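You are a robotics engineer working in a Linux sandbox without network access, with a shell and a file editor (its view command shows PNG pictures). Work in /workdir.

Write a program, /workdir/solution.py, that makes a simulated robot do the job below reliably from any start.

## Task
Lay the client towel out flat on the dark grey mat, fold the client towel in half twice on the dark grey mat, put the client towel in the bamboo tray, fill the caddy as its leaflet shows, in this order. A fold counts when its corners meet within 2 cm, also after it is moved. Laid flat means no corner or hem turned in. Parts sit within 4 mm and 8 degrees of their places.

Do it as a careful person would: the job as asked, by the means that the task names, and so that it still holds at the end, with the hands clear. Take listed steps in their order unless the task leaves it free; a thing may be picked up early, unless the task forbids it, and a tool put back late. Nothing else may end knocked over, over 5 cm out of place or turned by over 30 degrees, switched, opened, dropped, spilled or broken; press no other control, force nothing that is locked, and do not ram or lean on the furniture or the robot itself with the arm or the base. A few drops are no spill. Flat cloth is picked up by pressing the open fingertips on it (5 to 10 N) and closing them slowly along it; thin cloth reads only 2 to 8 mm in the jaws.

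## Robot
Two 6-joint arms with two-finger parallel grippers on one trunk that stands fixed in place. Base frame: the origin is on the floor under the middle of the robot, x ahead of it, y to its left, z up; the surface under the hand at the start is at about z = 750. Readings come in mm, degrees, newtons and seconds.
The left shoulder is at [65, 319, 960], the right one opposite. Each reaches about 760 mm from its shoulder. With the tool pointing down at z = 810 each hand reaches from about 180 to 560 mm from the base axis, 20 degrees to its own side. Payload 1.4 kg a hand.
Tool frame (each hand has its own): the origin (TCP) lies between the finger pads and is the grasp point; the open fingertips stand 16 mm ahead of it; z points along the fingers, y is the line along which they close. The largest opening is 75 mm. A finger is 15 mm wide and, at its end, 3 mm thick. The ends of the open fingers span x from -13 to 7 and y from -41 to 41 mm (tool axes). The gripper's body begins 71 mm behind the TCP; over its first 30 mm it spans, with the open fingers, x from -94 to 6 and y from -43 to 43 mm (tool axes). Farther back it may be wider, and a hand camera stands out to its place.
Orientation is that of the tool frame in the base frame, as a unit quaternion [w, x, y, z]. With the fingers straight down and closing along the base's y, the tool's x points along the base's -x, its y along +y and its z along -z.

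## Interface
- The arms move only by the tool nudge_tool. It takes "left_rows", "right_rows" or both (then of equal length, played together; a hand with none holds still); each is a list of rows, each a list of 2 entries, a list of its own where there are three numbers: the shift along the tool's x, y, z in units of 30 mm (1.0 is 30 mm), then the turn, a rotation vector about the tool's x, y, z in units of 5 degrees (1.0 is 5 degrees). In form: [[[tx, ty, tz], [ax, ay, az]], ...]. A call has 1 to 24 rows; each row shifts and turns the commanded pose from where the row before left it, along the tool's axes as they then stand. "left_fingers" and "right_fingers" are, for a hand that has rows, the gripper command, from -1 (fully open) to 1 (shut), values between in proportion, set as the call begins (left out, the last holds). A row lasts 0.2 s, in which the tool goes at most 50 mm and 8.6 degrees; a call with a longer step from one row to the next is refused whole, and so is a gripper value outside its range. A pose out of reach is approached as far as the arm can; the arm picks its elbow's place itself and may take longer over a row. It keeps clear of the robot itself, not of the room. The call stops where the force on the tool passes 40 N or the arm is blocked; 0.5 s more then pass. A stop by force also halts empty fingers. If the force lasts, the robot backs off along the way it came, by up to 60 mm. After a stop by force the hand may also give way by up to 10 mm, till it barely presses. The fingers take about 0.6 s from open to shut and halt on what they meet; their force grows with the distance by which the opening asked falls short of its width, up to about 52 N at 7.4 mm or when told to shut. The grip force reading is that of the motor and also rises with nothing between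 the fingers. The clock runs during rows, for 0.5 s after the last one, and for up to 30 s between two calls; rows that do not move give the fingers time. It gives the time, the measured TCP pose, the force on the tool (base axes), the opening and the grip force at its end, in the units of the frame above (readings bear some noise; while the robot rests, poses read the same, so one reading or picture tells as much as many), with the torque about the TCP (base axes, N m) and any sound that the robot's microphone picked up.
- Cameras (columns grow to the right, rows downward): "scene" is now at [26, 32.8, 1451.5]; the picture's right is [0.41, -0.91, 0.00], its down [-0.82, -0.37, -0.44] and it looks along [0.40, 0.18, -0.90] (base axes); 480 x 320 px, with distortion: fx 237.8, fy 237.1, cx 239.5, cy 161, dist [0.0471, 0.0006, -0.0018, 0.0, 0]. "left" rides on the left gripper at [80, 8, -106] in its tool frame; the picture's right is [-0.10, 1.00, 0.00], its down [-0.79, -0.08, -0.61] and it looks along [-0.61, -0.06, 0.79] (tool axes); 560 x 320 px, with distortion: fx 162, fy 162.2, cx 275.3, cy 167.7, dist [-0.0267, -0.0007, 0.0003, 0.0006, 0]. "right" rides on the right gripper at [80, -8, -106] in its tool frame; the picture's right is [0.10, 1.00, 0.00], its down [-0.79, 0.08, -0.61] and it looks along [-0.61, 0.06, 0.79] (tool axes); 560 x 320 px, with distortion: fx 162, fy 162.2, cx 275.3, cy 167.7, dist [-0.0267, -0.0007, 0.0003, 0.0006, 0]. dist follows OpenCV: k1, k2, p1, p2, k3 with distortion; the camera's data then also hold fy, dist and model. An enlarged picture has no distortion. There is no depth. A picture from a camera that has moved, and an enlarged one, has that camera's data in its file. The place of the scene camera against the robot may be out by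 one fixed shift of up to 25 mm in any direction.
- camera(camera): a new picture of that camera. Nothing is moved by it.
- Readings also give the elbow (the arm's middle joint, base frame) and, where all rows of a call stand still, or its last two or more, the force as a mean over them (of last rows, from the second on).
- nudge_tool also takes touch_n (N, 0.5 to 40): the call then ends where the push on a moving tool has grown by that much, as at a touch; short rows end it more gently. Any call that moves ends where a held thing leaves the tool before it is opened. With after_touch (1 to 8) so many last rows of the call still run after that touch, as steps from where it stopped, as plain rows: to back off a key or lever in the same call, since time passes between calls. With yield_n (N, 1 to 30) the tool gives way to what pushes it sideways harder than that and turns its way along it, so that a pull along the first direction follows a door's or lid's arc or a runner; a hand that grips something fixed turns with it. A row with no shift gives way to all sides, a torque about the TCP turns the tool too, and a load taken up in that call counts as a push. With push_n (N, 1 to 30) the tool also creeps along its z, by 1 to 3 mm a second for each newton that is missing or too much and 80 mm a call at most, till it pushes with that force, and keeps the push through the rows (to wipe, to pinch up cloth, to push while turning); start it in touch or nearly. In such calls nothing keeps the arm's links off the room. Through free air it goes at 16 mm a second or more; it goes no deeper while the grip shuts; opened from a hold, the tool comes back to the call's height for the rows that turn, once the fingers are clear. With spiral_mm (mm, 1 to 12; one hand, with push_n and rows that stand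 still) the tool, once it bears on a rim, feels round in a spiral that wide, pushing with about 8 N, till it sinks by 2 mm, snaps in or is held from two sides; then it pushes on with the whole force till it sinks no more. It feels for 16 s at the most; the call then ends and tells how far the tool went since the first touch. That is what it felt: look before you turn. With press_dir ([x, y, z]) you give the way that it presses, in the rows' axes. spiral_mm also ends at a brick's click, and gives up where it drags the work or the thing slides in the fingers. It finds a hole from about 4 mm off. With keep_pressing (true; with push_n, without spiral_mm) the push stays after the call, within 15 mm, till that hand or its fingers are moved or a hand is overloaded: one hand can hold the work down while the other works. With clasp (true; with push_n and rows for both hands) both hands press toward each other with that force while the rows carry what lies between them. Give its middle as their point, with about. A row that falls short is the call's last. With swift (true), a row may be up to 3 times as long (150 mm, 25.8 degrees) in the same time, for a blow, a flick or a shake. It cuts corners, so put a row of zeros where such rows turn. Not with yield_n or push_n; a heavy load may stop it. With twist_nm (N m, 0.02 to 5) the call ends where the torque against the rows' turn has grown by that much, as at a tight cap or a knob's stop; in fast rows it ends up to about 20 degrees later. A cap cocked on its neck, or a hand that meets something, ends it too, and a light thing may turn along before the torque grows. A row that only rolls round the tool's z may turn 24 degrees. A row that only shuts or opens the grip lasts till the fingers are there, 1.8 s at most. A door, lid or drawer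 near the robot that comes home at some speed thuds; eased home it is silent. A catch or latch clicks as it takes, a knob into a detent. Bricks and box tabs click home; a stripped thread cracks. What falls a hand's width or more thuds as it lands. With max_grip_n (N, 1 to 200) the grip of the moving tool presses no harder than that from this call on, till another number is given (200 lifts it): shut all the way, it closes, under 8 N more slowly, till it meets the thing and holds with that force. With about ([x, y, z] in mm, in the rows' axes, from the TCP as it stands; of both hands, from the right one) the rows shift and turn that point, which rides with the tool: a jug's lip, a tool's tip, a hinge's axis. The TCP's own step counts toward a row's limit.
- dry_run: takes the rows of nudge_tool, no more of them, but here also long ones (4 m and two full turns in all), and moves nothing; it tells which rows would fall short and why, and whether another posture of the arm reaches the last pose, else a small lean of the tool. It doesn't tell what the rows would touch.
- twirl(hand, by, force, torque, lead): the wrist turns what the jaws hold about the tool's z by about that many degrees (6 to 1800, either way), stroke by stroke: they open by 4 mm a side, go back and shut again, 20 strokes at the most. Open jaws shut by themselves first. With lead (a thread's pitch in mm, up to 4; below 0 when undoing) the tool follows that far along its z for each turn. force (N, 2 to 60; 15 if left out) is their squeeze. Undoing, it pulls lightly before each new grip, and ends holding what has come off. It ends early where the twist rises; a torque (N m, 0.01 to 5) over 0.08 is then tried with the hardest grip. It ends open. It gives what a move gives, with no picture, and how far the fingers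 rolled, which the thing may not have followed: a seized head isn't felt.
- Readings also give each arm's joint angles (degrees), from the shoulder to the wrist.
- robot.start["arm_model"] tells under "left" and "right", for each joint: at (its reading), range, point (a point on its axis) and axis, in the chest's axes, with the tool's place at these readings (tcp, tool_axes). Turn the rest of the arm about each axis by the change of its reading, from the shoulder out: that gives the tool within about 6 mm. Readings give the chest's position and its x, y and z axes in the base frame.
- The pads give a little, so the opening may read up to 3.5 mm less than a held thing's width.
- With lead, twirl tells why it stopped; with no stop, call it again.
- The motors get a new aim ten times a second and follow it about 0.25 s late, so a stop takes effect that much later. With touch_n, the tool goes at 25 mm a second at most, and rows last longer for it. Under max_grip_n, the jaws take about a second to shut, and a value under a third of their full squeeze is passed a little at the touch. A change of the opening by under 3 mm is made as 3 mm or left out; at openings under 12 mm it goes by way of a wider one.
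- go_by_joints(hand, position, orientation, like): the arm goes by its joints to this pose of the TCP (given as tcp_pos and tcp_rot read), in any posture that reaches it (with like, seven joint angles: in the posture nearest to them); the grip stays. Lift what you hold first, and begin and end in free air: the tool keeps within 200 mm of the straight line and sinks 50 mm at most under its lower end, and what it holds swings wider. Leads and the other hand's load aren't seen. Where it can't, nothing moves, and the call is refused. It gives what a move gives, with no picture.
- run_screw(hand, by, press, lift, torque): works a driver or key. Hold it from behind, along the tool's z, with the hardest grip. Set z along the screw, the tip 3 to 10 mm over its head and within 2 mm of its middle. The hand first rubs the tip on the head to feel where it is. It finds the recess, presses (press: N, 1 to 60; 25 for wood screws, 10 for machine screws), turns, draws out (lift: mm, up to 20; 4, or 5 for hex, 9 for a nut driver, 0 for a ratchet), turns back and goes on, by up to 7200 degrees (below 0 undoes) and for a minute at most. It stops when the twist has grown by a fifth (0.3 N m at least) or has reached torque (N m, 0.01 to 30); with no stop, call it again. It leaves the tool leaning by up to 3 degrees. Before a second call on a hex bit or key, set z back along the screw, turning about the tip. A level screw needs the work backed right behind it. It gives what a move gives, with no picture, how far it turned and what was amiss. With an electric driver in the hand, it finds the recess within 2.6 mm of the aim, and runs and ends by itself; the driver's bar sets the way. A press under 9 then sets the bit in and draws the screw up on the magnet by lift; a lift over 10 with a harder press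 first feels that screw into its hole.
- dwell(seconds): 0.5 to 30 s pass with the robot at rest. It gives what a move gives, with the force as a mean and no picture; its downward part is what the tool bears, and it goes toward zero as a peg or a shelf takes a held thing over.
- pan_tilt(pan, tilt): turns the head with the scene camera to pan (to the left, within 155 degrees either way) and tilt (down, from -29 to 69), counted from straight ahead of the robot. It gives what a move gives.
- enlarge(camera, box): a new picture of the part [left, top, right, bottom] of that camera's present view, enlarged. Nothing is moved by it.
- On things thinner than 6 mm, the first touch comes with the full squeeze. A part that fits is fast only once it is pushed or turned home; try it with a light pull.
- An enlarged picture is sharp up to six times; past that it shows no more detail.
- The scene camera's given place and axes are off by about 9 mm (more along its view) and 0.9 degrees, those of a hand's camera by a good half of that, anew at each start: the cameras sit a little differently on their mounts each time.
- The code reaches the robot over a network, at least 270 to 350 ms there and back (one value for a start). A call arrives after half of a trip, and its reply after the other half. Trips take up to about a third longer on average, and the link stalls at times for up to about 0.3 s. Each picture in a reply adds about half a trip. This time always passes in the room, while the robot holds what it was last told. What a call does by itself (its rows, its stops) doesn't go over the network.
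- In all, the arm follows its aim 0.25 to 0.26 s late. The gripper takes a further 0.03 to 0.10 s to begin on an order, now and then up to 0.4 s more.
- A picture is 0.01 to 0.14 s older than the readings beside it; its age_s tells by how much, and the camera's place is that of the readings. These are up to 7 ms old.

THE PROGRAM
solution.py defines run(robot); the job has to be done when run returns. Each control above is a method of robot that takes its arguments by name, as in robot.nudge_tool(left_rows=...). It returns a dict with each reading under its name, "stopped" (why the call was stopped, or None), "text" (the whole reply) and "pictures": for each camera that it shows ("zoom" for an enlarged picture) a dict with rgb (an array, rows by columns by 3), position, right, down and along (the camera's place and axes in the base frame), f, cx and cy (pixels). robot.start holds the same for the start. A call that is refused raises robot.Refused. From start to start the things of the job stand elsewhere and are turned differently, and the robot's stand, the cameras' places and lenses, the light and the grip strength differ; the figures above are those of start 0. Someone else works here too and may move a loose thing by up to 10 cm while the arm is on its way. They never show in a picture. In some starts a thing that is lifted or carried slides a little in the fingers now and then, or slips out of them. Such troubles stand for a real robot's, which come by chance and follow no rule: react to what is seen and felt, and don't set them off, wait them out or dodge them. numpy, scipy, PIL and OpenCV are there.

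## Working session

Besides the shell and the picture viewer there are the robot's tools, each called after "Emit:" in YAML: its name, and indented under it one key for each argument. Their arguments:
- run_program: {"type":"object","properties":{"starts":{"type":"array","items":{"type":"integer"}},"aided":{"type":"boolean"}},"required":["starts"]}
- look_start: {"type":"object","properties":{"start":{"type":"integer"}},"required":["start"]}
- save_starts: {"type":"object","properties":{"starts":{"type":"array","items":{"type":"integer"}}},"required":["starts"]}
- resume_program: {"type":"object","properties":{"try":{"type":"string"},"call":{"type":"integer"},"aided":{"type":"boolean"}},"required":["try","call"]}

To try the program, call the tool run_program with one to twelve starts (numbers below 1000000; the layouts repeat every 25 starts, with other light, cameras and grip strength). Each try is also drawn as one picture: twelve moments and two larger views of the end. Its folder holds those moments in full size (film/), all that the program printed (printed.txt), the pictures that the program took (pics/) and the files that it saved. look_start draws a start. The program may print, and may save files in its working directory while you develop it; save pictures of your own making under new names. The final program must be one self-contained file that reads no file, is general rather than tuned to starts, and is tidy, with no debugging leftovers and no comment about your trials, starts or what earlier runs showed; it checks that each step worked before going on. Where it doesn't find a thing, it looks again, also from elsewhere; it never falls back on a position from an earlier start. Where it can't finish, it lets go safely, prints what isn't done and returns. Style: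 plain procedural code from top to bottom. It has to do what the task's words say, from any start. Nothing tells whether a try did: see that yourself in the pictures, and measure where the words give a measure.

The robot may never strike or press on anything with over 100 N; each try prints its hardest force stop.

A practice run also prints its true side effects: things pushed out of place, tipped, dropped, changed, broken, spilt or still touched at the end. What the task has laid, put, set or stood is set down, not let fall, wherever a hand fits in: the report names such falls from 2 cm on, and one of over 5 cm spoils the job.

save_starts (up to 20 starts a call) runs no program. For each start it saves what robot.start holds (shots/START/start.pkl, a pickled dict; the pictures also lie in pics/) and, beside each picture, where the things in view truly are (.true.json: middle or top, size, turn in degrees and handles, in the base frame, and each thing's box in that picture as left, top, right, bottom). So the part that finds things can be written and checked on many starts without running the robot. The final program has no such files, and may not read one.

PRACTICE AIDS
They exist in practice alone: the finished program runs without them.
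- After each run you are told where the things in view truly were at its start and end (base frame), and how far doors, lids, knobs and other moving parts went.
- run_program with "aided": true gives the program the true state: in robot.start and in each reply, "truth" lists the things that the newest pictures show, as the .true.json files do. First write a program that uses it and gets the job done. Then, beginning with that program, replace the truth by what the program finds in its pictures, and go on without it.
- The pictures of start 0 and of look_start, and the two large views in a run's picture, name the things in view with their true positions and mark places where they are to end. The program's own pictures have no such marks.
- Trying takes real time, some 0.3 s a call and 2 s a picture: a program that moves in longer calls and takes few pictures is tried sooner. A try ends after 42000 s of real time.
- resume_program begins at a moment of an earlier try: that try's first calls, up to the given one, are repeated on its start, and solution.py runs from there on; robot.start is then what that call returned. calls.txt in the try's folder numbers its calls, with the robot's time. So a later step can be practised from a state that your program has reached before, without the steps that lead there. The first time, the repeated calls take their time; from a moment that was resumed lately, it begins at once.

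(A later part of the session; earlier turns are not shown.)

```bash
cd /workdir && sed -n 1,330p src/p5_towel.py
```

```text
# ---------------------------------------------------------------- the towel

TOWEL_SIZE = np.array([288.0, 392.0])
INSET = 20.0  # how far inside a corner the cloth is pinched
FLAP = 29.0  # how far from an edge a ridge is pinched up


def towel_outline(view, z):
    """The towel's outline at a height, anticlockwise, with a point every mm."""
    origin = np.array([120, -520])
    ground = at_height(np.stack(np.meshgrid(np.arange(600), np.arange(1200), indexing="ij"), -1) + origin, z)
    mask = has_colour(sample(view["image"], project(view, ground)), "towel").astype(np.uint8)
    mask = biggest_patch(cv2.morphologyEx(mask, cv2.MORPH_OPEN, np.ones((3, 3), np.uint8)))
    if mask.sum() < 5000:
        raise Failed("the towel is not in sight")
    rough = max(cv2.findContours(mask.astype(np.uint8), cv2.RETR_EXTERNAL, cv2.CHAIN_APPROX_NONE)[0], key=len)
    rough = gaussian_filter1d(rough[:, 0, ::-1] + origin + 0.0, 1.5, axis=0, mode="wrap")
    rough = rough if cv2.contourArea(rough.astype(np.float32), True) > 0 else rough[::-1]
    way = np.r_[0, np.cumsum(length(np.diff(rough, axis=0)))]
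    return np.stack([np.interp(np.arange(way[-1]), way, values) for values in rough.T], 1)


def find_tips(outline, reach=35):
    """The outline's pointed places, each with its angle and the heading from there into the cloth."""
    before, after = (heading((np.roll(outline, shift_by, 0) - outline).T) for shift_by in (reach, -reach))
    angles = (before - after) % 360
    return [{"at": outline[k], "angle": angles[k], "inward": after[k] + angles[k] / 2}
            for k in np.flatnonzero((angles < 135) & (angles == minimum_filter1d(angles, int(1.75 * reach), mode="wrap")))]


def see_towel(tag="", z=TABLE_Z + 4, camera="scene"):
    view = look(camera)
    view = zoom(view, at_height(towel_outline(view, z)[::10, None] + 30 * SQUARE, z))
    outline = towel_outline(view, z)
    towel = {"view": view, "outline": outline, "tips": find_tips(outline),
             "share": cv2.contourArea(outline.astype(np.float32)) / TOWEL_SIZE.prod()}
    tw(tag); note("SEEN", towel["share"], [(t["at"].round().astype(int).tolist(), int(t["angle"])) for t in towel["tips"]]); save(tag, view, true_corners() if DEV["truth"] else None)  # dev
    return towel


def hem_share(view, a, b):
    """Along how much of the way from a to b a hem shows, on the table or on top of other cloth."""
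    across = direction(heading(b - a) + 90)
    strip = np.linspace(a, b, int(length(b - a) / 2))[:, None] + np.arange(-32, 33)[:, None] * across
    colours = np.nan_to_num(sample(view["image"], project(view, at_height(strip, TABLE_Z + 6))))
    shade = np.log(colours[..., 1] + 0.05) + has_colour(colours, "towel")
    edge = np.minimum(abs(np.gradient(gaussian_filter1d(shade, 1.5, axis=0), axis=1)) / 0.025, 1)
    total = np.where(abs(np.arange(-32, 33)) < 10, 0.0, -99)
    for row in edge:
        total = row + np.maximum(total, maximum_filter1d(total, 3) - 0.2)
    return total[23:42].max() / len(edge)


def free_hems(towel):
    """The long hems that show, the fullest and cleanest first: a score, the right and left tips, and whether it is a far hem."""
    found = []
    for a, b in combinations(sorted(towel["tips"], key=lambda tip: length(tip["at"] - [60, -300])), 2):
        share = length(a["at"] - b["at"]) / TOWEL_SIZE[1]
        if 0.84 < share < 1.05:
            oddness = sum(min(max(abs(tip["angle"] - 97) - 7, 0), abs(tip["angle"] - 55)) for tip in (a, b))
            far = (towel["outline"].mean(0) - a["at"]) @ direction(heading(b["at"] - a["at"]) + 90) > 0
            found.append((hem_share(towel["view"], a["at"], b["at"]) - 3 * max(1 - share, 0) - oddness / 200, a, b, far))
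    return sorted(found, key=lambda hem: -hem[0])


def corners_of(outline):
    """The four corners of a towel that lies about square to the robot: near right, far right, far left, near left."""
    return outline[np.argmax(outline @ direction(frame_around(outline)[2] + np.array([-135, -45, 45, 135])), 0)]


def lies_flat(towel):
    """Whether the towel lies across the mat in its full size, with four square corners and straight hems."""
    corners = corners_of(towel["outline"])
    sides = length(np.roll(corners, -1, 0) - corners)
    square = [any(length(tip["at"] - corner) < 10 and 72 < tip["angle"] < 108 for tip in towel["tips"]) for corner in corners]
    dent = max(abs(cv2.pointPolygonTest(corners.astype(np.float32), point, True)) for point in towel["outline"][::3])
    note("FLAT?", corners.ravel(), sides, square, dent, beyond_edge("mat", MAT_SIZE, corners).max())  # dev
    return all(square) and all(sides > np.tile(TOWEL_SIZE - [10, 18], 2)) and dent < 15 and beyond_edge("mat", MAT_SIZE, corners).max() < 8


def cloth_pose(hand, xy, yaw, freedom):
    """A free pose in reach with the open fingertips on the table at xy, as upright and as near to a wished yaw as can be.

    Gives how far it is from the wish, and the pose."""
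    tip, points, out = at_height(xy, TABLE_Z), gripper_points(70), outward(hand, xy)
    solids = obstacles() + [(flat_pose(S["mat"] + [0, 430, 0], TABLE_Z), [400, 200, 96])]  # wherever a part may stand
    yaw = out + wrap(yaw - out)
    error = expected_error(hand, eased(hand, leaning_pose(tip, out, ahead=16)))[0]
    options = [(abs(extra) + 1.5 * abs(pitch) + 0.1 * abs(yaw + extra - out), yaw + extra, pitch)
               for extra in range(-freedom, freedom + 1, 10) for pitch in range(-20, 41, 5)
               if abs(yaw + extra - out) < 140 and abs(yaw + extra) < 130]
    for cost, angle, pitch in sorted(options):
        T = leaning_pose(tip, angle, pitch * direction(angle), 16)
        if (T[0, 3] - error[0] > 177 + 57 * abs(direction(angle)[1]) and clearance(apply(T, points), solids) > 6
                and all(solve_arm(hand, offset(shifted(T, z * UP), -error))[1] > 6 for z in (-10, 60))):
            return cost, T
    return np.inf, None


def plan_pinch(hand, start, yaw, end, rotation, freedom=90):
    """The poses in which a hand pinches the cloth at start, square to yaw, and lets it go at end after turning by about rotation."""
    plans = []
    for wish in (yaw, yaw + 180):
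        cost, first = cloth_pose(hand, start, wish, freedom)
        if first is not None:
            more, last = cloth_pose(hand, end, yaw_and_lean(hand, first)[0] + rotation, 2 * freedom)
            plans.append((cost + 0.7 * more, first, last))
    cost, first, last = min(plans, key=lambda plan: plan[0], default=(np.inf, None, None))
    if cost == np.inf:
        raise Failed("the %s hand has no room at the towel" % hand)
    return first, last


def pinch(hand, T, width=70, thickness=5, push=7):
    """Press the open fingertips on the cloth and close them along it. Gives where they came down."""
    travel(hand, shifted(T, 90 * UP), width=75)
    locate_hand(look(hand))
    move({hand: shifted(T, (17 + thickness) * UP)}, width=width, soft=True)
    settle([hand], 2)
    move({hand: shifted(T, -12 * UP)}, step=4, touch_n=push - 1)
    a = difference(T, hand_pose(hand))[:3]  # dev
    down = (-T[2, :3]).tolist()
    shift([hand], 0, hold=3, push_n=push, press_dir=down, keep_pressing=True)
    spot = fingertips(hand)[:2]
    b = difference(T, hand_pose(hand))[:3]  # dev
    shift([hand], 0, hold=7, width=0, push_n=push, press_dir=down, max_grip_n=200)
    note("pinch", hand, T[:3, 3], yaw_and_lean(hand, T), a, b, "shut", difference(T, hand_pose(hand))[:3], "w", opening(hand))  # dev
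    return spot


def holds_cloth(hand):
    return 0.8 < opening(hand) < 25


def check_hold(hands):
    for hand in hands:
        if not holds_cloth(hand):
            raise Failed("the %s hand has no hold on the towel" % hand)


def inside(tip):
    return tip["at"] + INSET * direction(tip["inward"])


def fingertips(hand):
    return apply(hand_pose(hand), [0, 0, 16])


def aloft(hand, xy, height, yaw, lean=(0, 0)):
    """A pose in reach with the fingertips at a height over the table."""
    return eased(hand, leaning_pose(at_height(xy, TABLE_Z + height), outward(hand, xy) + wrap(yaw - outward(hand, xy)), lean, 16))


def let_go(hands, width):
    shift(hands, 0, hold=2, width=width)
    shift(hands, 50 * UP, step=15)


def smooth_down(hands, width, by=(0, 0), push=5):
    """Set the pinched cloth down and stroke the fingertips lightly apart on it, shifting meanwhile. That takes the ridge out."""
    for hand in hands:
        shift([hand], -25 * UP, step=4, touch_n=push)
        press = {"push_n": push, "press_dir": (-S["goal"][hand][2, :3]).tolist()}
        shift([hand], 0, hold=2, **press)
        for third in (1, 2, 3):
            shift([hand], at_height(by, 0) / 3, hold=2, width=third * width / 3, **press)
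    shift(hands, 50 * UP, step=15)


def lay_out(lasts, stations):
    """Lift the towel till it hangs from the hands and draw it down through stations: distances beyond their last poses, and heights."""
    hands, (run_in, depth) = list(lasts), stations[0]
    first, last = ({hand: yaw_and_lean(hand, poses[hand]) for hand in hands} for poses in (S["goal"], lasts))
    starts, ends = (np.array([apply(poses[hand], [0, 0, 16])[:2] for hand in hands]) for poses in (S["goal"], lasts))
    was, along = starts[-1] - starts[0], ends[-1] - ends[0]
    before = np.r_[starts.mean(0), length(was), heading(along) + wrap(heading(was) - heading(along))]
    after = np.r_[ends.mean(0) + [1.04 * run_in, 0], length(along), heading(along)]
    paths = {hand: [raised(hand, S["goal"][hand], TABLE_Z + 70)] for hand in hands}
    for share, height in ((0, 0.75 * depth), (0, depth + 26), (1 / 3, depth + 36), (2 / 3, depth + 36), (1, depth + 20)):
        x, y, span, angle = before + share * (after - before)
        for hand, sign in zip(hands, (-1, 1)):
            yaw, *lean = first[hand] + share * (last[hand] - first[hand])
            paths[hand].append(aloft(hand, [x, y] + sign * span / 2 * direction(angle), height, yaw, lean))
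    move(paths, step=20, hold=6)
    v = look("scene"); tw("sheet"); save("sheet", v)  # dev
    check_hold(hands)
    move({hand: [aloft(hand, end + [ahead, 0], height, last[hand][0], last[hand][1:]) for ahead, height in stations]
          for hand, end in zip(hands, ends)}, step=18, soft=True)
    settle(hands, 3, 2)


def work_edge():
    """The right end of the room that it takes to spread the towel."""
    return min(-50, S["mat"][1] - 290)


def across_mat(x, inset, span):
    """Where the right and the left hand hold the towel when it lies across the mat, clear of the caddy."""
    y = S["mat"][1] - MAT_SIZE[1] / 2
    y = np.clip(box_around("caddy", 0)[:, 1].min() - TOWEL_SIZE[1] - 15, y + 5, y + 20)
    return np.array([[0, 0], [0, span]]) + [S["mat"][0] + x, y + inset]


def spread_by_diagonal(towel, attempt):
    """Hang the towel from one corner, take the lowest corner too and lay it down as a triangle, where a whole hem lies free."""
    middle, y, way = towel["outline"].mean(0), work_edge(), direction(60)
    tips = [tip for tip in towel["tips"] if cloth_pose("left", inside(tip), tip["inward"], 180)[1] is not None]
    if not tips:
        raise Failed("no corner of the towel is in reach")
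    tips.sort(key=lambda tip: tip["angle"] - length(tip["at"] - middle) - tip["at"] @ [.5, .15])
    tip = tips[attempt // 2 % len(tips)]
    first, left = plan_pinch("left", inside(tip), tip["inward"], (S["stand"] + 270, y + 455), -85 - tip["inward"])
    pinch("left", first)
    check_hold(["left"])
    yaw, foot = yaw_and_lean("left", first)[0], np.array([305, y + 30])
    over = np.clip(middle + [60, 0], [330, 0], [480, S["mat"][1]])
    trailing = np.clip(yaw_and_lean("left", left)[0] - 30, -110, 65)
    move({"left": [raised("left", S["goal"]["left"], TABLE_Z + 80), aloft("left", over, 300, yaw), aloft("left", over, 510, yaw)]}, step=25)
    check_hold(["left"])
    move({"left": aloft("left", foot, 510, trailing)}, step=15, hold=5)
    move({"left": [aloft("left", foot + far * way, height, trailing) for far, height in ((0, 460), (220, 300), (390, 220))]}, step=20, hold=2)
    check_hold(["left"])
    tip = min(see_towel("tail")["tips"], key=lambda tip: tip["at"] @ way)
    if length(tip["at"] - fingertips("left")[:2]) < 220:
        raise Failed("the towel did not fall open")
    first, right = plan_pinch("right", inside(tip), tip["inward"], (S["stand"] + 300, y + 10), 95 - tip["inward"])
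    pinch("right", first)
    check_hold(["right"])
    lay_out({"right": right, "left": left}, [(240, 230), (195, 200), (60, 50), (20, 24), (0, 16)])
    smooth_down(SIDE, 70)


def spread_by_corners(right, left):
    """Take the towel by the two ends of a long hem and lay it out across the mat."""
    hem = inside(left) - inside(right)
    ends = across_mat(-130, 0.7 * INSET, min(length(hem) + 15, TOWEL_SIZE[1] - 1.6 * INSET))
    plans = {hand: plan_pinch(hand, inside(tip), tip["inward"], end, wrap(90 - heading(hem)))
             for hand, tip, end in zip(("right", "left"), (right, left), ends)}
    for hand, (first, _) in plans.items():
        pinch(hand, first)
        check_hold([hand])
    lay_out({hand: last for hand, (_, last) in plans.items()}, [(305, 290), (255, 260), (60, 50), (20, 24), (0, 16)])
    smooth_down(SIDE, 70)


def edge_point(outline, near, inward):
    """Where the towel begins on the line that runs through a point at its edge with the heading inward."""
    local = (outline - near) @ direction(inward + np.array([0, 90]))
    return near + np.clip(local[abs(local[:, 1]) < 6, 0].min(initial=12), -12, 12) * direction(inward)


def ridge_poses(outline, right, left):
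    """The poses in which the hands pinch up a ridge along the far hem, next to its corners; None if one has no room."""
    along, poses = heading(left - right), {}
    for hand, corner in (("right", right), ("left", left)):
        edge = edge_point(outline, corner - 23 * SIDE[hand] * direction(along), along + 90)
        poses[hand] = cloth_pose(hand, edge + FLAP * direction(along + 90), along + 90 + 90 * SIDE[hand], 0)[1]
    return None if any(T is None for T in poses.values()) else poses


def pinch_ridge(hand, T):
    for deeper in (0, 5):
        spot = pinch(hand, shifted(T, -deeper * np.sign(T[0, 1]) * T[:3, 1]), 46)
        if opening(hand) > 2.3:
            return spot
        let_go([hand], 46)
    raise Failed("the %s hand pinched up no ridge" % hand)


def spread_by_hem(poses):
    """Lay the towel out anew, the same way up, by a ridge along its far hem. That leaves the corners smooth."""
    spots, lasts = [pinch_ridge(hand, T) for hand, T in poses.items()], {}
    for hand, end in zip(poses, across_mat(112, 23, max(length(spots[1] - spots[0]), 342))):
        last = cloth_pose(hand, end, -90 * SIDE[hand], 0)[1]
        lasts[hand] = aloft(hand, end, 0, -90 * SIDE[hand]) if last is None else last
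        note("hem end", hand, last is None, yaw_and_lean(hand, lasts[hand]))  # dev
    lay_out(lasts, [(-270, 283), (-215, 250), (-55, 60), (0, 28), (0, 16)])
    smooth_down(SIDE, 46, (27, 0))


def put_towel_down(trouble):
    """After a mishap: lay down on the mat what the hands still hold of the towel."""
    hands = [hand for hand in SIDE if holds_cloth(hand) and fingertips(hand)[2] > TABLE_Z + 40]
    if hands:
        height = min(fingertips(hand)[2] for hand in hands) - TABLE_Z
        rows = {"right": work_edge() + 130, "left": work_edge() + 330}
        with suppress(Failed):
            move({hand: [aloft(hand, (x, rows[hand]), z, 20) for x, z in ((400, min(height, 350)), (280, 25))] for hand in hands}, step=16)
    back_off(trouble)


def spread_towel():
    """Lay the towel out flat on the mat. Gives it as it is seen there."""
    hem_tries, ridge_tries, mishaps = 0, 0, 0
    for _ in range(22):
        park()
        towel = see_towel("state")
        if lies_flat(towel):
            set_order(); tw("FLAT"); checkpoint("flat")  # dev
            return towel
        hems = free_hems(towel) if towel["share"] > (0.7 if hem_tries else 0.35) and hem_tries < 6 else []
        note("hems", [(round(s, 2), a["at"].round(), b["at"].round()) for s, a, b, _ in hems[:3]])  # dev
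        hem_tries = hem_tries + 1 if hems and hems[0][0] > 0.3 else 0
        try:
            if not hem_tries:
                spread_by_diagonal(towel, mishaps)
                continue
            _, right, left, far = max(hems, key=lambda hem: hem[0] + 0.3 * hem[3])
            by_ridge = far and towel["share"] > (0.7, 0.96, np.inf)[ridge_tries]
            poses = ridge_poses(towel["outline"], right["at"], left["at"]) if by_ridge else None
            ridge_tries = ridge_tries + 1 if poses else 0
            note("LAY", "hem" if poses else "corners", far)  # dev
            if poses:
                spread_by_hem(poses)
            else:
                spread_by_corners(right, left)
        except Failed as trouble:
            hem_tries, mishaps = 2 * hem_tries, mishaps + 1
            put_towel_down(trouble)
    raise Failed("the towel does not lie flat")


def frame_around(outline):
    """The middle, the size (across, along) and the yaw of the towel, where it lies about square to the robot."""
    yaw = (cv2.minAreaRect(outline.astype(np.float32))[2] + 45) % 90 - 45
    axes = direction(yaw + np.array([0, 90]))
    local = outline @ axes
    return axes @ (local.min(0) + local.max(0)) / 2, np.ptp(local, axis=0), yaw
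```

```bash
cd /workdir && sed -n 330,610p src/p5_towel.py
```

```text
def see_folded(times):
    """The towel on the mat, once it is seen to have the size that so many folds leave."""
    park()
    towel = see_towel("fold%d" % times, TABLE_Z + 6 * times)
    note("FRAME", times, *frame_around(towel["outline"]), towel["share"]); gaps("fold%d" % times); checkpoint("fold%d" % times)  # dev
    excess = frame_around(towel["outline"])[1] - TOWEL_SIZE / [2, times]
    if excess.min() < -15 or any(excess > ([26, 32] if times == 1 else [50, 45])) or towel["share"] * times < 0.45:
        raise Failed("the fold came out crooked")
    return towel


def off_middle(hand):
    """How far beyond the middle of its short hem a hand has pinched the towel; more than a little if one finger has slid."""
    view = look(hand)
    view["image"][gripper_mask(view)] = (0, 0.6, 0.5)  # the towel goes on under the fingers
    outline = towel_outline(view, TABLE_Z + 4)
    corners = outline[np.argmax(outline @ direction(SIDE[hand] * np.array([130, 50])), 0)]
    near, far = length(corners - fingertips(hand)[:2])
    note("MIDDLE", hand, near, far, corners.ravel()); tw("middle"); save("middle", view, corners)  # dev
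    return (near - far) / 2


def pinch_middle(hand, T):
    for _ in range(3):
        pinch(hand, T, 60)
        check_hold([hand])
        miss = off_middle(hand)
        if abs(miss) < 7:
            return
        smooth_down([hand], 70)
        T = shifted(T, [-np.clip(0.6 * miss, -10, 10), 0, 0])
    raise Failed("the %s hand does not get the middle of its hem" % hand)


def fold_lengthwise(towel):
    """Lift the towel by the middles of its short hems, so that its halves hang together, and lay it down open side first."""
    corners = corners_of(towel["outline"])
    near, far = corners[[0, 3]], corners[[1, 2]]
    middles = near + (TOWEL_SIZE[0] / 2 - 1.5) * unit(far - near)
    along = heading(middles[1] - middles[0])
    spots = [edge_point(towel["outline"], middle, inward) + 22 * direction(inward) for middle, inward in zip(middles, (along, along + 180))]
    plans = {hand: plan_pinch(hand, spot, along, end, 90 - along, 0)
             for hand, spot, end in zip(("right", "left"), spots, across_mat(50, 22, length(spots[1] - spots[0])))}
    for hand, (first, _) in plans.items():
        pinch_middle(hand, first)
    lay_out({hand: last for hand, (_, last) in plans.items()}, [(-202, 135), (-100, 105), (-60, 50), (-20, 20), (0, 12)])
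    let_go(list(plans), 50)


def end_of(strip, sign):
    """A point on the right (sign -1) or left (1) end of the folded towel, some way in from its open side; and its yaw."""
    outline = strip["outline"]
    corner = outline[np.argmax(outline @ [-1, sign])]
    edge = outline[(abs(outline[:, 0] - corner[0]) < 25) & (abs(sign * (corner[1] - outline[:, 1]) - 70) < 50)]
    if len(edge) < 50:
        raise Failed("the folded towel has no straight side")
    slope, base = np.polyfit(edge[:, 1], edge[:, 0], 1)
    yaw = -np.degrees(np.arctan(slope))
    axes = direction(yaw + np.array([0, 90]))
    local, depth = outline @ axes, base * axes[0, 0] + 55
    return axes @ [depth, sign * (sign * local[abs(local[:, 0] - depth + 15) < 25, 1]).max()], yaw


def fold_crosswise(strip):
    """Pinch the strip's right end and turn it over on to the left end like a page. The opening fingers stroke it out."""
    start, yaw = end_of(strip, -1)
    way = direction(yaw + 90)
    pinch("left", aloft("left", start + 40 * way, 0, yaw))
    move({"left": [aloft("left", start + far * way, height, yaw) for far, height in ((45, 40), (85, 100), (150, 122), (185, 122))]}, step=14)
    check_hold(["left"])
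    end, yaw = end_of(see_towel("mid", TABLE_Z + 7, "left"), 1)
    note("ENDS", start, end, yaw, "w", opening("left"))  # dev
    way = direction(yaw + 90)
    move({"left": [aloft("left", end - short * way, height, yaw) for short, height in ((139, 95), (99, 58), (84, 30))]}, step=14, soft=True)
    settle(["left"], 2)
    check_hold(["left"])
    hv("laid", "left"); gaps("f2laid")  # dev
    shift(["left"], at_height(32 * way, 0), step=11, width=75, hold=2)
    shift(["left"], at_height(45 * way, 4), step=8)
    gaps("f2open")  # dev
    move({"left": [aloft("left", end - short * way, 70, yaw) for short in (10, 138)]}, step=25)
    move({"left": aloft("left", end - 138 * way, 27, yaw)}, width=0, soft=True)
    settle(["left"])
    move({"left": [aloft("left", end - short * way, height, yaw) for short, height in ((60, 27), (20, 50))]}, step=8)


def pinch_top_layer(hand, spot, yaw):
    """Pinch up the folded towel's top layer alone."""
    width = 34
    for deeper in (0, 4, -4, 8, 12):
        pinch(hand, aloft(hand, spot + deeper * direction(yaw - 70), 0, yaw), width, 25, 3)
        if 2 < opening(hand) < 6:
            return
        wider = 4 if opening(hand) < 6 else -4
        smooth_down([hand], width, push=3)
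        width += wider
    raise Failed("the towel's top layer could not be pinched")


def tug_top_layer(hand, corner, yaw, by):
    """Draw the top layer's corner along; the outer layer comes short by its longer way round the fold."""
    way = direction(yaw + 90)
    pinch_top_layer(hand, corner - 33 * way + 26 * direction(yaw), yaw)
    shift([hand], 14 * UP, step=7)
    shift([hand], at_height(by + 4 * way, 0), step=5)
    smooth_down([hand], 36, 18 * way, 3)


def top_corner(view, corner, yaw, z):
    """The top layer's corner: the innermost place from which two thin edges run, across and along the folded towel."""
    across, along = np.arange(-20, 75, 0.5), np.arange(-20, 150, 0.5)
    ground = corner + np.stack(np.meshgrid(across, along, indexing="ij"), -1) @ direction(yaw - np.array([0, 90])).T
    red, green, _ = np.moveaxis(np.log(sample(view["image"], project(view, at_height(ground, z))) + 0.03), -1, 0)
    slopes = np.nan_to_num(np.stack(np.gradient(np.dstack([2 * (red - green), green]), axis=(0, 1)), -1))
    slopes = gaussian_filter(slopes, (0.6, 0.6, 0, 0)) - gaussian_filter(slopes, (1.3, 1.3, 0, 0))
    shares = np.zeros((2, *red.shape))
    for share, side in zip(shares, (0, 90)):
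        for angle in side + np.arange(-28, 29, 4):
            ray = np.zeros((97, 97))
            ray[tuple(np.round(48 + np.arange(2, 46) * direction(angle)[:, None]).astype(int))] = 1
            edge = np.clip((length(slopes @ direction(angle + 90)) - length(slopes @ direction(angle))) / 0.025, 0, 1)
            np.maximum(share, cv2.filter2D(edge, -1, ray / ray.sum(), borderType=cv2.BORDER_CONSTANT), out=share)
    found = shares.min(0) > 0.45
    if not found.any():
        raise Failed("the folded towel shows no corner")
    best = np.argmax((across[:, None] + along + 40 * shares.sum(0))[found])
    note("   wedge", shares[:, found][:, best] * 100, shares.min(0)[across[:, None] + along > (across[:, None] + along)[found][best] + 15].max(initial=0))  # dev
    return ground[found][best] + 3 * direction(yaw + 135)


def see_corners(hand, near, yaw, z):
    """Look closely at the free corners of the towel folded at the height z: the top one first, then those that stand out below."""
    travel(hand, aloft(hand, near + 40 * direction(yaw + 35), z - TABLE_Z + 140, yaw), width=75, z=z + 150)
    view = look(hand)
    outline = towel_outline(view, z + 10)
    corner = outline[np.argmax(outline @ direction(yaw + 135))]
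    view = zoom(view, at_height(corner + (SQUARE * [47, 85] + [27, 65]) @ direction(yaw - np.array([0, 90])).T, z + 18))
    outline = towel_outline(view, z + 10)
    tips = [tip["at"] for tip in find_tips(outline, 4) if length(tip["at"] - corner) < 40]
    outline = outline[length(outline - corner) < 45]
    corners = np.array([top_corner(view, corner, yaw, z + 23), *tips, *outline[np.argmax(outline @ direction(yaw + np.array([110, 160])), 0)]])
    note("CORNERS", hand, view["id"], corners[0], *(corners[:0:-1] - corners[0]), "gap", length(corners[:, None] - corners).max()); gaps(hand); save("k", view, np.c_[corners, z + np.array([23] + [10] * (len(corners) - 1))])  # dev
    return corners


def even_corners(hand, stack, z, wish, limit):
    """Tug at the top layer until the four corners are no farther apart than wished, or at least within a limit."""
    corners, yaw = corners_of(stack["outline"]), frame_around(stack["outline"])[2]
    for tugs, longest in enumerate((32, 20, 14, 12, 0)):
        corners = see_corners(hand, corners[-1], yaw, z)
        gap = length(corners[:, None] - corners).max()
        by = (corners[1:].min(0) + corners[1:].max(0)) / 2 + 3 * direction(yaw) - corners[0]
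        if gap < min(wish + tugs, limit) or not 5 < length(by) < 60 or not longest:
            break
        try:
            tug_top_layer(hand, corners[0], yaw, unit(by) * min(0.9 * length(by), longest))
        except Failed as trouble:
            back_off(trouble)
    if gap > limit:
        raise Failed("the towel's corners are %d mm apart" % gap)


def rim_grip(tray, z, inward=0, back=0):
    return leaning_pose(apply(flat_pose(tray, z), [-back, 3 + inward - TRAY_SIZE[1] / 2, 0]), tray[2], ahead=16)


def sight_tray():
    travel("right", rim_grip(S["tray"], TABLE_Z + 170, 70, 55), width=75)
    find_again(look("right"), "tray")


def slide_tray(place, tolerance):
    """Take the tray by one of its long rims, and slide and turn it to a place. It turns most where it is farthest right."""
    S["regions"].pop("tray", None)
    for more in (0, 0, 5, 15, 20):
        sight_tray()
        if length((S["tray"] - place) * [1, 1, 2]) < tolerance + more:
            return
        move({"right": [rim_grip(S["tray"], TABLE_Z + z) for z in (60, 30)]}, width=32, soft=True)
        settle(["right"], 2)
        move({"right": rim_grip(S["tray"], TABLE_Z - 12)}, step=4, touch_n=6)
        z = fingertips("right")[2] + 3
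        move({"right": rim_grip(S["tray"], z)}, width=0, hold=4, max_grip_n=200)
        note("tray", S["tray"], place, z, opening("right"))  # dev
        if 1 < opening("right") < 15:
            way = place - S["tray"]
            places = [S["tray"] + way * [k, k, k + np.sign(way[1]) * k * (1 - k)] for k in np.linspace(0.1, 1, 10)]
            move({"right": [rim_grip(tray, z) for tray in places]}, step=14, hold=1)
            S["tray"] = np.array(place)
        let_go(["right"], 30)
    raise Failed("the tray could not be slid")


def make_room(tolerance):
    """Slide the tray off the mat for the time that the towel is spread, and turn it to take the folded towel lengthwise."""
    slide_tray(np.array([S["mat"][0], work_edge() - 50 - TRAY_SIZE[0] / 2, 90]), tolerance)


def scoop_pose(xy, height, yaw, lean, width):
    """The tool leaning square to yaw with one finger over the other, the lower fingertip at xy and a height over the table."""
    T = leaning_pose(at_height(xy, TABLE_Z + height), yaw, lean * direction(yaw + 90), 16)
    return shifted(T, width / 2 * T[:3, 1])


def load_tray(stack):
    """Grip the folded towel by the bulge of its last fold, draw it over the tray's rim and set it down there."""
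    middle, size, yaw = frame_around(stack["outline"])
    way = direction(yaw + 90)
    aside = size[0] / 2 - 30
    fold = middle - size[1] / 2 * way - aside * direction(yaw)
    travel("right", scoop_pose(fold - 25 * way, 60, yaw, 55, 55), width=55)
    locate_hand(look("right"))
    move({"right": scoop_pose(fold - 15 * way, 14, yaw, 55, 55)}, soft=True)
    settle(["right"], 2)
    move({"right": scoop_pose(fold - 15 * way, -12, yaw, 55, 55)}, step=4, touch_n=6)
    height = difference(scoop_pose(fold, 0, yaw, 55, 55), hand_pose("right"))[2]
    move({"right": [scoop_pose(fold + depth * way, height, yaw, 55, 55) for depth in (-15, 14)]}, step=5, hold=1)
    for depth, width in ((15, 43), (22, 31), (29, 20), (35, 8)):
        move({"right": scoop_pose(fold + depth * way, height + 1, yaw, 55, width)}, width=width)
    shift(["right"], 0, hold=3, width=0, max_grip_n=200)
    note("scoop", fold, size, yaw, height, "w", opening("right"))  # dev
    check_hold(["right"])
    end = S["tray"][:2] - [aside + 11, 86]
    move({"right": [scoop_pose(fold + 15 * way, 45, yaw, 55, 8), scoop_pose(end + [0, 275], 48, 0, 50, 8),
                    scoop_pose(end + [0, 30], 45, 0, 50, 8), scoop_pose(end, 10, 0, 45, 8)]}, step=12, soft=True)
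    check_hold(["right"])
    move({"right": scoop_pose(end, 10, 0, 45, 50)}, width=50, hold=1)
    move({"right": [scoop_pose(end - [0, 27], z, 0, 35, 50) for z in (16, 60)]}, step=8)


def see_loaded():
    """The folded towel, once it is seen to lie inside the tray."""
    travel("right", tool_pose(at_height(S["tray"], 950), 0), width=75)
    stack = see_towel("tray", TABLE_Z + 16, "right")
    note("FRAME tray", *frame_around(stack["outline"]), S["tray"], beyond_edge("tray", TRAY_SIZE, stack["outline"]).max()); checkpoint("tray")  # dev
    if beyond_edge("tray", TRAY_SIZE, stack["outline"]).max() > 12:
        raise Failed("the towel does not lie inside the tray")
    return stack


def shake_out():
    """Lift a badly folded towel by its top layer alone, so that it falls open, and lay it on the mat."""
    park()
    towel = see_towel("bad", TABLE_Z + 10)
    if towel["share"] > 0.7:
        return
    middle, corner = towel["outline"].mean(0), corners_of(towel["outline"])[3]
    hand = "right" if corner[1] < 60 else "left"
    spot = corner + 60 * unit(middle - corner)
    pinch_top_layer(hand, spot, 0)
    y = work_edge() + 170 + 70 * SIDE[hand]
    path = ((spot, 120), (middle, 470), ((340, y - 60), 470), ((360, y), 300), ((400, y + 130), 20))
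    move({hand: [aloft(hand, xy, height, outward(hand, xy)) for xy, height in path]}, step=20)
    let_go([hand], 50)


def fold_towel_into_tray():
    for attempt in range(5):
        try:
            if attempt:
                shake_out()
            make_room(18)
            fold_lengthwise(spread_towel())
            fold_crosswise(see_folded(1))
            even_corners("left", see_folded(2), TABLE_Z, 16, 19)
            make_room(35)
            load_tray(see_folded(2))
            even_corners("right", see_loaded(), TRAY_FLOOR_Z, 11, 16)
            return
        except Failed as trouble:
            put_towel_down(trouble)
    raise Failed("the towel is not folded in the tray")
```

```bash
cd /workdir && cat dev/off.py dev/g1.py dev/full.py dev/r.py; cat dev/build.sh
```

```text
import pickle,glob,sys,os,time
for f in sorted(glob.glob('/workdir/src/p*.py')): exec(compile(open(f).read(),f,'exec'))
np.set_printoptions(precision=1, suppress=True, linewidth=200)
VERB=[True]
def note(*a):
    if VERB[0]: print(*a)
def init_off(start):
    S.clear(); S.update(reply=start,sightings={h:[] for h in SIDE},error_fit={},white={},scene_fix=np.eye(4))
    S['given_mount']={h:np.linalg.inv(read_pose(h))@given_pose(start['pictures'][h]) for h in SIDE}; S['mount']=dict(S['given_mount'])
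def show(view,names=('mat','caddy','tray'),pts=None,txt=''):
    m=np.ascontiguousarray(view['rgb'][...,::-1])
    for n in names:
        P,N,z=RIMS[n]
        for u in project(view,apply(flat_pose(S[n],z),P)):
            if abs(u).max()<2000 and 0<=u[0]<m.shape[1]-1 and 0<=u[1]<m.shape[0]-1: m[int(u[1]+.5),int(u[0]+.5)]=(0,0,255)
        for u in find_edges(view,view['pose'],n,S[n],8)[1]: m[int(u[1]+.5),int(u[0]+.5)]=(0,255,0)
    if pts is not None:
        for u in pts: cv2.circle(m,(int(u[0]),int(u[1])),3,(255,0,255))
    cv2.putText(m,txt,(3,12),0,.45,(0,0,255))
    return m
def sheet(ims,cols=3,out='/workdir/my/a.png'):
    h=max(i.shape[0] for i in ims); w=max(i.shape[1] for i in ims)
    M=np.zeros(((len(ims)+cols-1)//cols*h,cols*w,3),np.uint8)
    for k,i in enumerate(ims):
        r,c=divmod(k,cols); M[r*h:r*h+i.shape[0],c*w:c*w+i.shape[1]]=i if i.ndim==3 else i[...,None]
    cv2.imwrite(out,M)
def classes(view):
    m=np.zeros(view['rgb'].shape,np.uint8)
    for n,c in dict(mat=(120,60,60),table=(200,200,200),caddy=(255,0,255),tray=(0,160,255),towel=(160,200,0)).items(): m[has_colour(view['image'],n)]=c
    return m
if os.path.exists('/workdir/my/a.png'): os.remove('/workdir/my/a.png')
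DEV=dict(truth={},calls=0)
np.set_printoptions(legacy='1.25')
def record(*a): pass
def keep(*a): pass
def save(*a): pass
def tw(*a): pass
def rdir(r):
    a,b=r.split('_'); return '/workdir/runs/%03d_start%s'%(int(a),b)
def load(r,i,state=True):
    d=pickle.load(open(rdir(r)+'/v/%d.pkl'%int(i),'rb'))
    if state:
        S.clear(); S.update(d['S'],error_fit={})
        for h in SIDE:
            if S['sightings'][h]:
                seen=S['sightings'][h]
                K=np.block([[wa@error_covariance(a,b)@wb.T for b,wb,_ in seen] for a,wa,_ in seen])
                S['error_fit'][h]=np.linalg.inv(K+np.eye(len(K))),np.concatenate([v for _,_,v in seen])
    S['reply']=d['S']['reply']; DEV['truth']=d['truth']
    return prepare(d['view']['camera'],d['view'])
def ids(r): return sorted(int(os.path.basename(f)[:-4]) for f in glob.glob(rdir(r)+'/v/*.pkl'))
def bgr(v): return np.ascontiguousarray(v['rgb'][...,::-1])
def true_frame(): return flat_pose(S['mat'], 0) @ np.linalg.inv(flat_pose(DEV['truth']['dark grey mat']['top'][:2] + [0], 0))
def true_corners(): return apply(true_frame(), DEV['truth']['client towel']['own_corners'])
TN={'base coat':'base coat bottle','cherry polish':'cherry polish bottle','top coat':'top coat bottle','nail prep':'nail prep bottle','brush':'nail dusting brush','hand cream':'hand cream tube','oil':'small oil bottle'}
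def true_mid(n): return apply(true_frame(),DEV['truth'][TN.get(n,n)]['centre'])
def draw(m,v,n,T,c=(0,255,0),k=1):
    for u in project(v,apply(T,silhouette(n,apply(np.linalg.inv(T),v['pose'][:3,3]))[0][::2]))*k+(k-1)/2:
        if 0<=u[0]<m.shape[1]-1 and 0<=u[1]<m.shape[0]-1: m[int(u[1]+.5),int(u[0]+.5)]=c
def tp(*a): pass
def save_part(*a): pass
def true_miss(): return ''

def gaps(tag):
    if not DEV['truth']: return
    act('camera', camera='scene'); C = true_corners()
    if 'order' in DEV:
        C = C[DEV['order']]  # layers 1..4
        note('GAPS', tag, C[0, :2].round(), (C[1] - C[0])[:2].round(), (C[2] - C[3])[:2].round(), (C[3] - C[0])[:2].round(), 'z', C[:, 2] - 750, 'max', max(length((a - b)[:2]) for a in C for b in C).round())
def hv(tag, *hands):
    for h in hands: save(tag + h, zoom(look(h), fingertips(h), least=260))
def set_order():
    if not DEV['truth']: return
    C = true_corners()[:, :2]
    nr, fr, fl, nl = np.argmax(C @ direction(np.array([-135, -45, 45, 135])), 0); DEV['order'] = [int(i) for i in (fl, nl, nr, fr)]
def start_number():
    import re
    m = re.search(r'start(\d+)', os.getcwd()); return int(m.group(1)) if m else 0
_run = run
def run(robot):
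    DEV['stop'] = 2600; DEV['limit'] = 16
    try:
        _run(robot)
    except Exception:
        note(traceback.format_exc()[-700:])
def tug2(hand, corner, yaw, by, deep, width, lift, wide):
    way = direction(yaw + 90)
    pinch(hand, aloft(hand, corner - deep * way + 26 * direction(yaw), 0, yaw), width, 25, 3); gaps('pinched')
    shift([hand], lift * UP, step=7)
    shift([hand], at_height(by + 4 * way, 0), step=5); gaps('pulled'); hv('p', hand)
    smooth_down([hand], wide, wide / 2 * way, 3); gaps('smooth')
def run(robot):
    restore(robot, 'tray'); DEV['stop'] = robot.start['time'] + 130
    n = len(__import__('glob').glob('/workdir/runs/08[1-9]*/log.txt')); P = [(33, 34, 14, 36), (49, 36, 14, 40), (27, 32, 14, 34)][(n - 1) % 3]; note('  v ', n, P)
    try:
        C = layers()[:, :2]; by = C[:3].mean(0) - C[3]; gaps('before')
        note('  t ', by); tug2('right', C[3], 0, by, *P); see_corners('right', C[2], 0, TRAY_FLOOR_Z)
    except Exception:
        note(traceback.format_exc()[-600:])
#!/bin/bash
# usage: dev/build.sh experiment.py
cd /workdir; cat src/p*.py dev/hooks.py "$@" > solution.py; python3 -m py_compile solution.py
```

```bash
cd /workdir && cat dev/hooks.py | head -120; ls runs/085_start198 | head -50; ls runs/085_start198/v | sort -n | tr '\n' ' '
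```

```text
# ================================================================ dev hooks
import pickle, time, os, traceback
np.set_printoptions(precision=1, suppress=True, linewidth=200, legacy='1.25')
DEV = dict(calls=0, truth={}, t0=time.time())
def note(*a):
    a = [round(float(x), 2) if isinstance(x, (float, np.floating)) else x for x in a]
    with open('log.txt', 'a') as f: print('%d|%.0fs' % (DEV['calls'], S['reply']['time']), *a, file=f)
    if a and isinstance(a[0], str) and a[0] == 'TROUBLE':
        DEV['troubles'] = DEV.get('troubles', 0) + 1
        if DEV['troubles'] > DEV.get('limit', 5): raise RuntimeError('too many troubles')
def record(control, arguments, reply):
    DEV['calls'] += 1
    if S['reply']['time'] > DEV.get('stop', 1e9): raise RuntimeError('time is up')
    for t in reply.get('truth') or []: DEV['truth'][t['name']] = t
    extra = [l for l in reply['text'].split('\n') if l and not l.startswith(('time', 'left', 'right', 'chest', 'head', 'stopped', 'stops so', 'scene', 'zoom', 'picture'))]
    if control not in ('camera', 'enlarge') and extra: note('TEXT', control, str(extra)[:300])
    if 'out of reach' in reply['text']: note('SHORT', [l[:250] for l in reply['text'].split('\n') if 'out of reach' in l])
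    if reply.get('stopped') and 'as much as was asked' not in reply['stopped']: note('STOP', reply['stopped'][:200])
def keep(view):
    os.makedirs('v', exist_ok=True)
    view['id'] = DEV['calls']
    pickle.dump(dict(view={k: v for k, v in view.items() if k not in ('image', 'bare')}, truth=DEV['truth'], S=small_state()), open('v/%d.pkl' % DEV['calls'], 'wb'))
def small_state():
    s = {k: v for k, v in S.items() if k not in ('robot', 'error_fit')}
    s['reply'] = {k: v for k, v in S['reply'].items() if k != 'pictures'}
    return s
def checkpoint(name):
    act('dwell', seconds=0.5)
    pickle.dump((small_state(), S['error_fit'], DEV), open('cp_%s.pkl' % name, 'wb')); note('CHECKPOINT', name, 'wall', int(time.time() - DEV['t0']))
def restore(robot, name):
    import glob
    best = None
    for f in glob.glob('/workdir/runs/*/cp_%s.pkl' % name):
        s, fit, d = pickle.load(open(f, 'rb'))
        e = sum(np.abs(np.subtract(s['reply'][k], robot.start[k])).sum() for k in ('left_tcp_pos', 'right_tcp_pos', 'time'))
        if best is None or e < best[0]: best = e, s, fit, d, f
    S.update(best[1], robot=robot, error_fit=best[2], reply=robot.start); DEV.update(best[3], t0=time.time()); note('restored', best[4], best[0])
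    if 'stand' not in S: S["stand"] = np.mean([expected_error(hand, tool_pose([280, 200 * side, 800], 0))[0][0] for hand, side in SIDE.items()])
def true_frame():
    return flat_pose(S['mat'], 0) @ np.linalg.inv(flat_pose(DEV['truth']['dark grey mat']['top'][:2] + [0], 0))
def true_corners():
    return apply(true_frame(), DEV['truth']['client towel']['own_corners'])
def tw(tag):
    if 'client towel' in DEV['truth']:
        C = true_corners()
        note('TOWEL', tag, C.round().astype(int).tolist(), 'open', DEV['truth']['client towel']['lies_open'], 'top', DEV['truth']['client towel']['top_z'], 'sides', length((C - np.roll(C, -1, 0))[:, :2]).round())
def save(tag, view, pts=None):
    m = np.ascontiguousarray(view['rgb'][..., ::-1])
    if pts is not None:
        for k, u in enumerate(project(view, at_height(np.reshape(pts, (-1, np.shape(pts)[-1])), 753) if np.shape(pts)[-1] == 2 else np.reshape(pts, (-1, 3)))):
            cv2.circle(m, (int(u[0]), int(u[1])), 2, (0, 0, 255))
    cv2.imwrite('s_%03d_%s.png' % (DEV['calls'], tag), m)
TN = {'base coat': 'base coat bottle', 'cherry polish': 'cherry polish bottle', 'top coat': 'top coat bottle', 'nail prep': 'nail prep bottle', 'brush': 'nail dusting brush', 'hand cream': 'hand cream tube', 'oil': 'small oil bottle'}
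def tp(tag, name, T, score=0):
    m = apply(T, UP * height_of(name) / 2); t = DEV['truth'].get(TN[name])
    note(tag, name, score, m, 'tilt %.1f yaw %.0f' % (np.degrees(np.arccos(min(1, T[2, 2]))), heading(T[:3, 2])), *(['| err', m - apply(true_frame(), t['centre']), t['tilt']] if t else []))
def save_part(tag, view, name, T):
    save(tag, view, apply(T, silhouette(name, apply(np.linalg.inv(T), view["pose"][:3, 3]))[0][::8]))
def result(name):
    t = DEV['truth']
    if t:
        act('camera', camera='left'); c = t['manicure caddy']
        note('RESULT', name, np.array(t[TN[name]]['centre']) - apply(flat_pose(c['centre'][:2] + [S['caddy'][2]], 0), at_height(HOLES[PARTS[name][3]], 0)) - UP * height_of(name) / 2, t[TN[name]]['tilt'], c['centre'])
def true_miss():
    t = DEV['truth']; name = DEV.get('part')
    if not t or not name or S.get('held') is None: return ''
    return '| true %s %s' % (np.array(t[TN[name]]['centre']) - apply(flat_pose(t['manicure caddy']['centre'][:2] + [S['caddy'][2]], HOLE_Z), at_height(HOLES[PARTS[name][3]], 0)) - (hand_pose('left') @ S['held'])[:3, 2] * height_of(name) / 2, t[TN[name]]['tilt'])
def restore_view(robot, run, i):
    d = pickle.load(open('/workdir/runs/%s/v/%d.pkl' % (run, i), 'rb'))
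    S.update(dict(placed=set(), held=None, parts={}, heap=None)); S.update(d['S'], robot=robot, error_fit={}); DEV.update(calls=i, truth=d['truth'])
    for h in SIDE:
        if S['sightings'][h]:
            last = S['sightings'][h]; K = np.block([[wa @ error_covariance(a, b) @ wb.T for b, wb, _ in last] for a, wa, _ in last])
            S['error_fit'][h] = np.linalg.inv(K + np.eye(len(K))), np.concatenate([v for _, _, v in last])
calls.txt
cp_clear.pkl
film
film.png
log.txt
pics
printed.txt
s_087_state.png
s_101_tail.png
s_112_sheet.png
s_135_state.png
s_154_sheet.png
s_178_state.png
s_198_sheet.png
s_221_state.png
s_242_sheet.png
s_266_state.png
s_280_state.png
s_297_tail.png
s_309_sheet.png
s_333_state.png
s_354_sheet.png
s_377_state.png
s_399_sheet.png
s_422_state.png
s_445_sheet.png
solution.py
v
6.pkl 7.pkl 8.pkl 9.pkl 11.pkl 12.pkl 16.pkl 17.pkl 19.pkl 20.pkl 22.pkl 23.pkl 26.pkl 27.pkl 30.pkl 31.pkl 33.pkl 34.pkl 38.pkl 39.pkl 42.pkl 43.pkl 45.pkl 46.pkl 47.pkl 48.pkl 49.pkl 50.pkl 51.pkl 52.pkl 53.pkl 55.pkl 56.pkl 57.pkl 58.pkl 60.pkl 61.pkl 62.pkl 63.pkl 64.pkl 67.pkl 68.pkl 70.pkl 71.pkl 82.pkl 83.pkl 86.pkl 87.pkl 90.pkl 100.pkl 101.pkl 104.pkl 112.pkl 134.pkl 135.pkl 138.pkl 146.pkl 154.pkl 177.pkl 178.pkl 181.pkl 189.pkl 198.pkl 220.pkl 221.pkl 225.pkl 234.pkl 242.pkl 265.pkl 266.pkl 269.pkl 279.pkl 280.pkl 284.pkl 296.pkl 297.pkl 299.pkl 309.pkl 332.pkl 333.pkl 336.pkl 346.pkl 354.pkl 376.pkl 377.pkl 381.pkl 391.pkl 399.pkl 421.pkl 422.pkl 427.pkl 436.pkl 445.pkl 468.pkl 469.pkl 470.pkl 471.pkl 472.pkl 474.pkl 475.pkl 486.pkl 487.pkl 
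```

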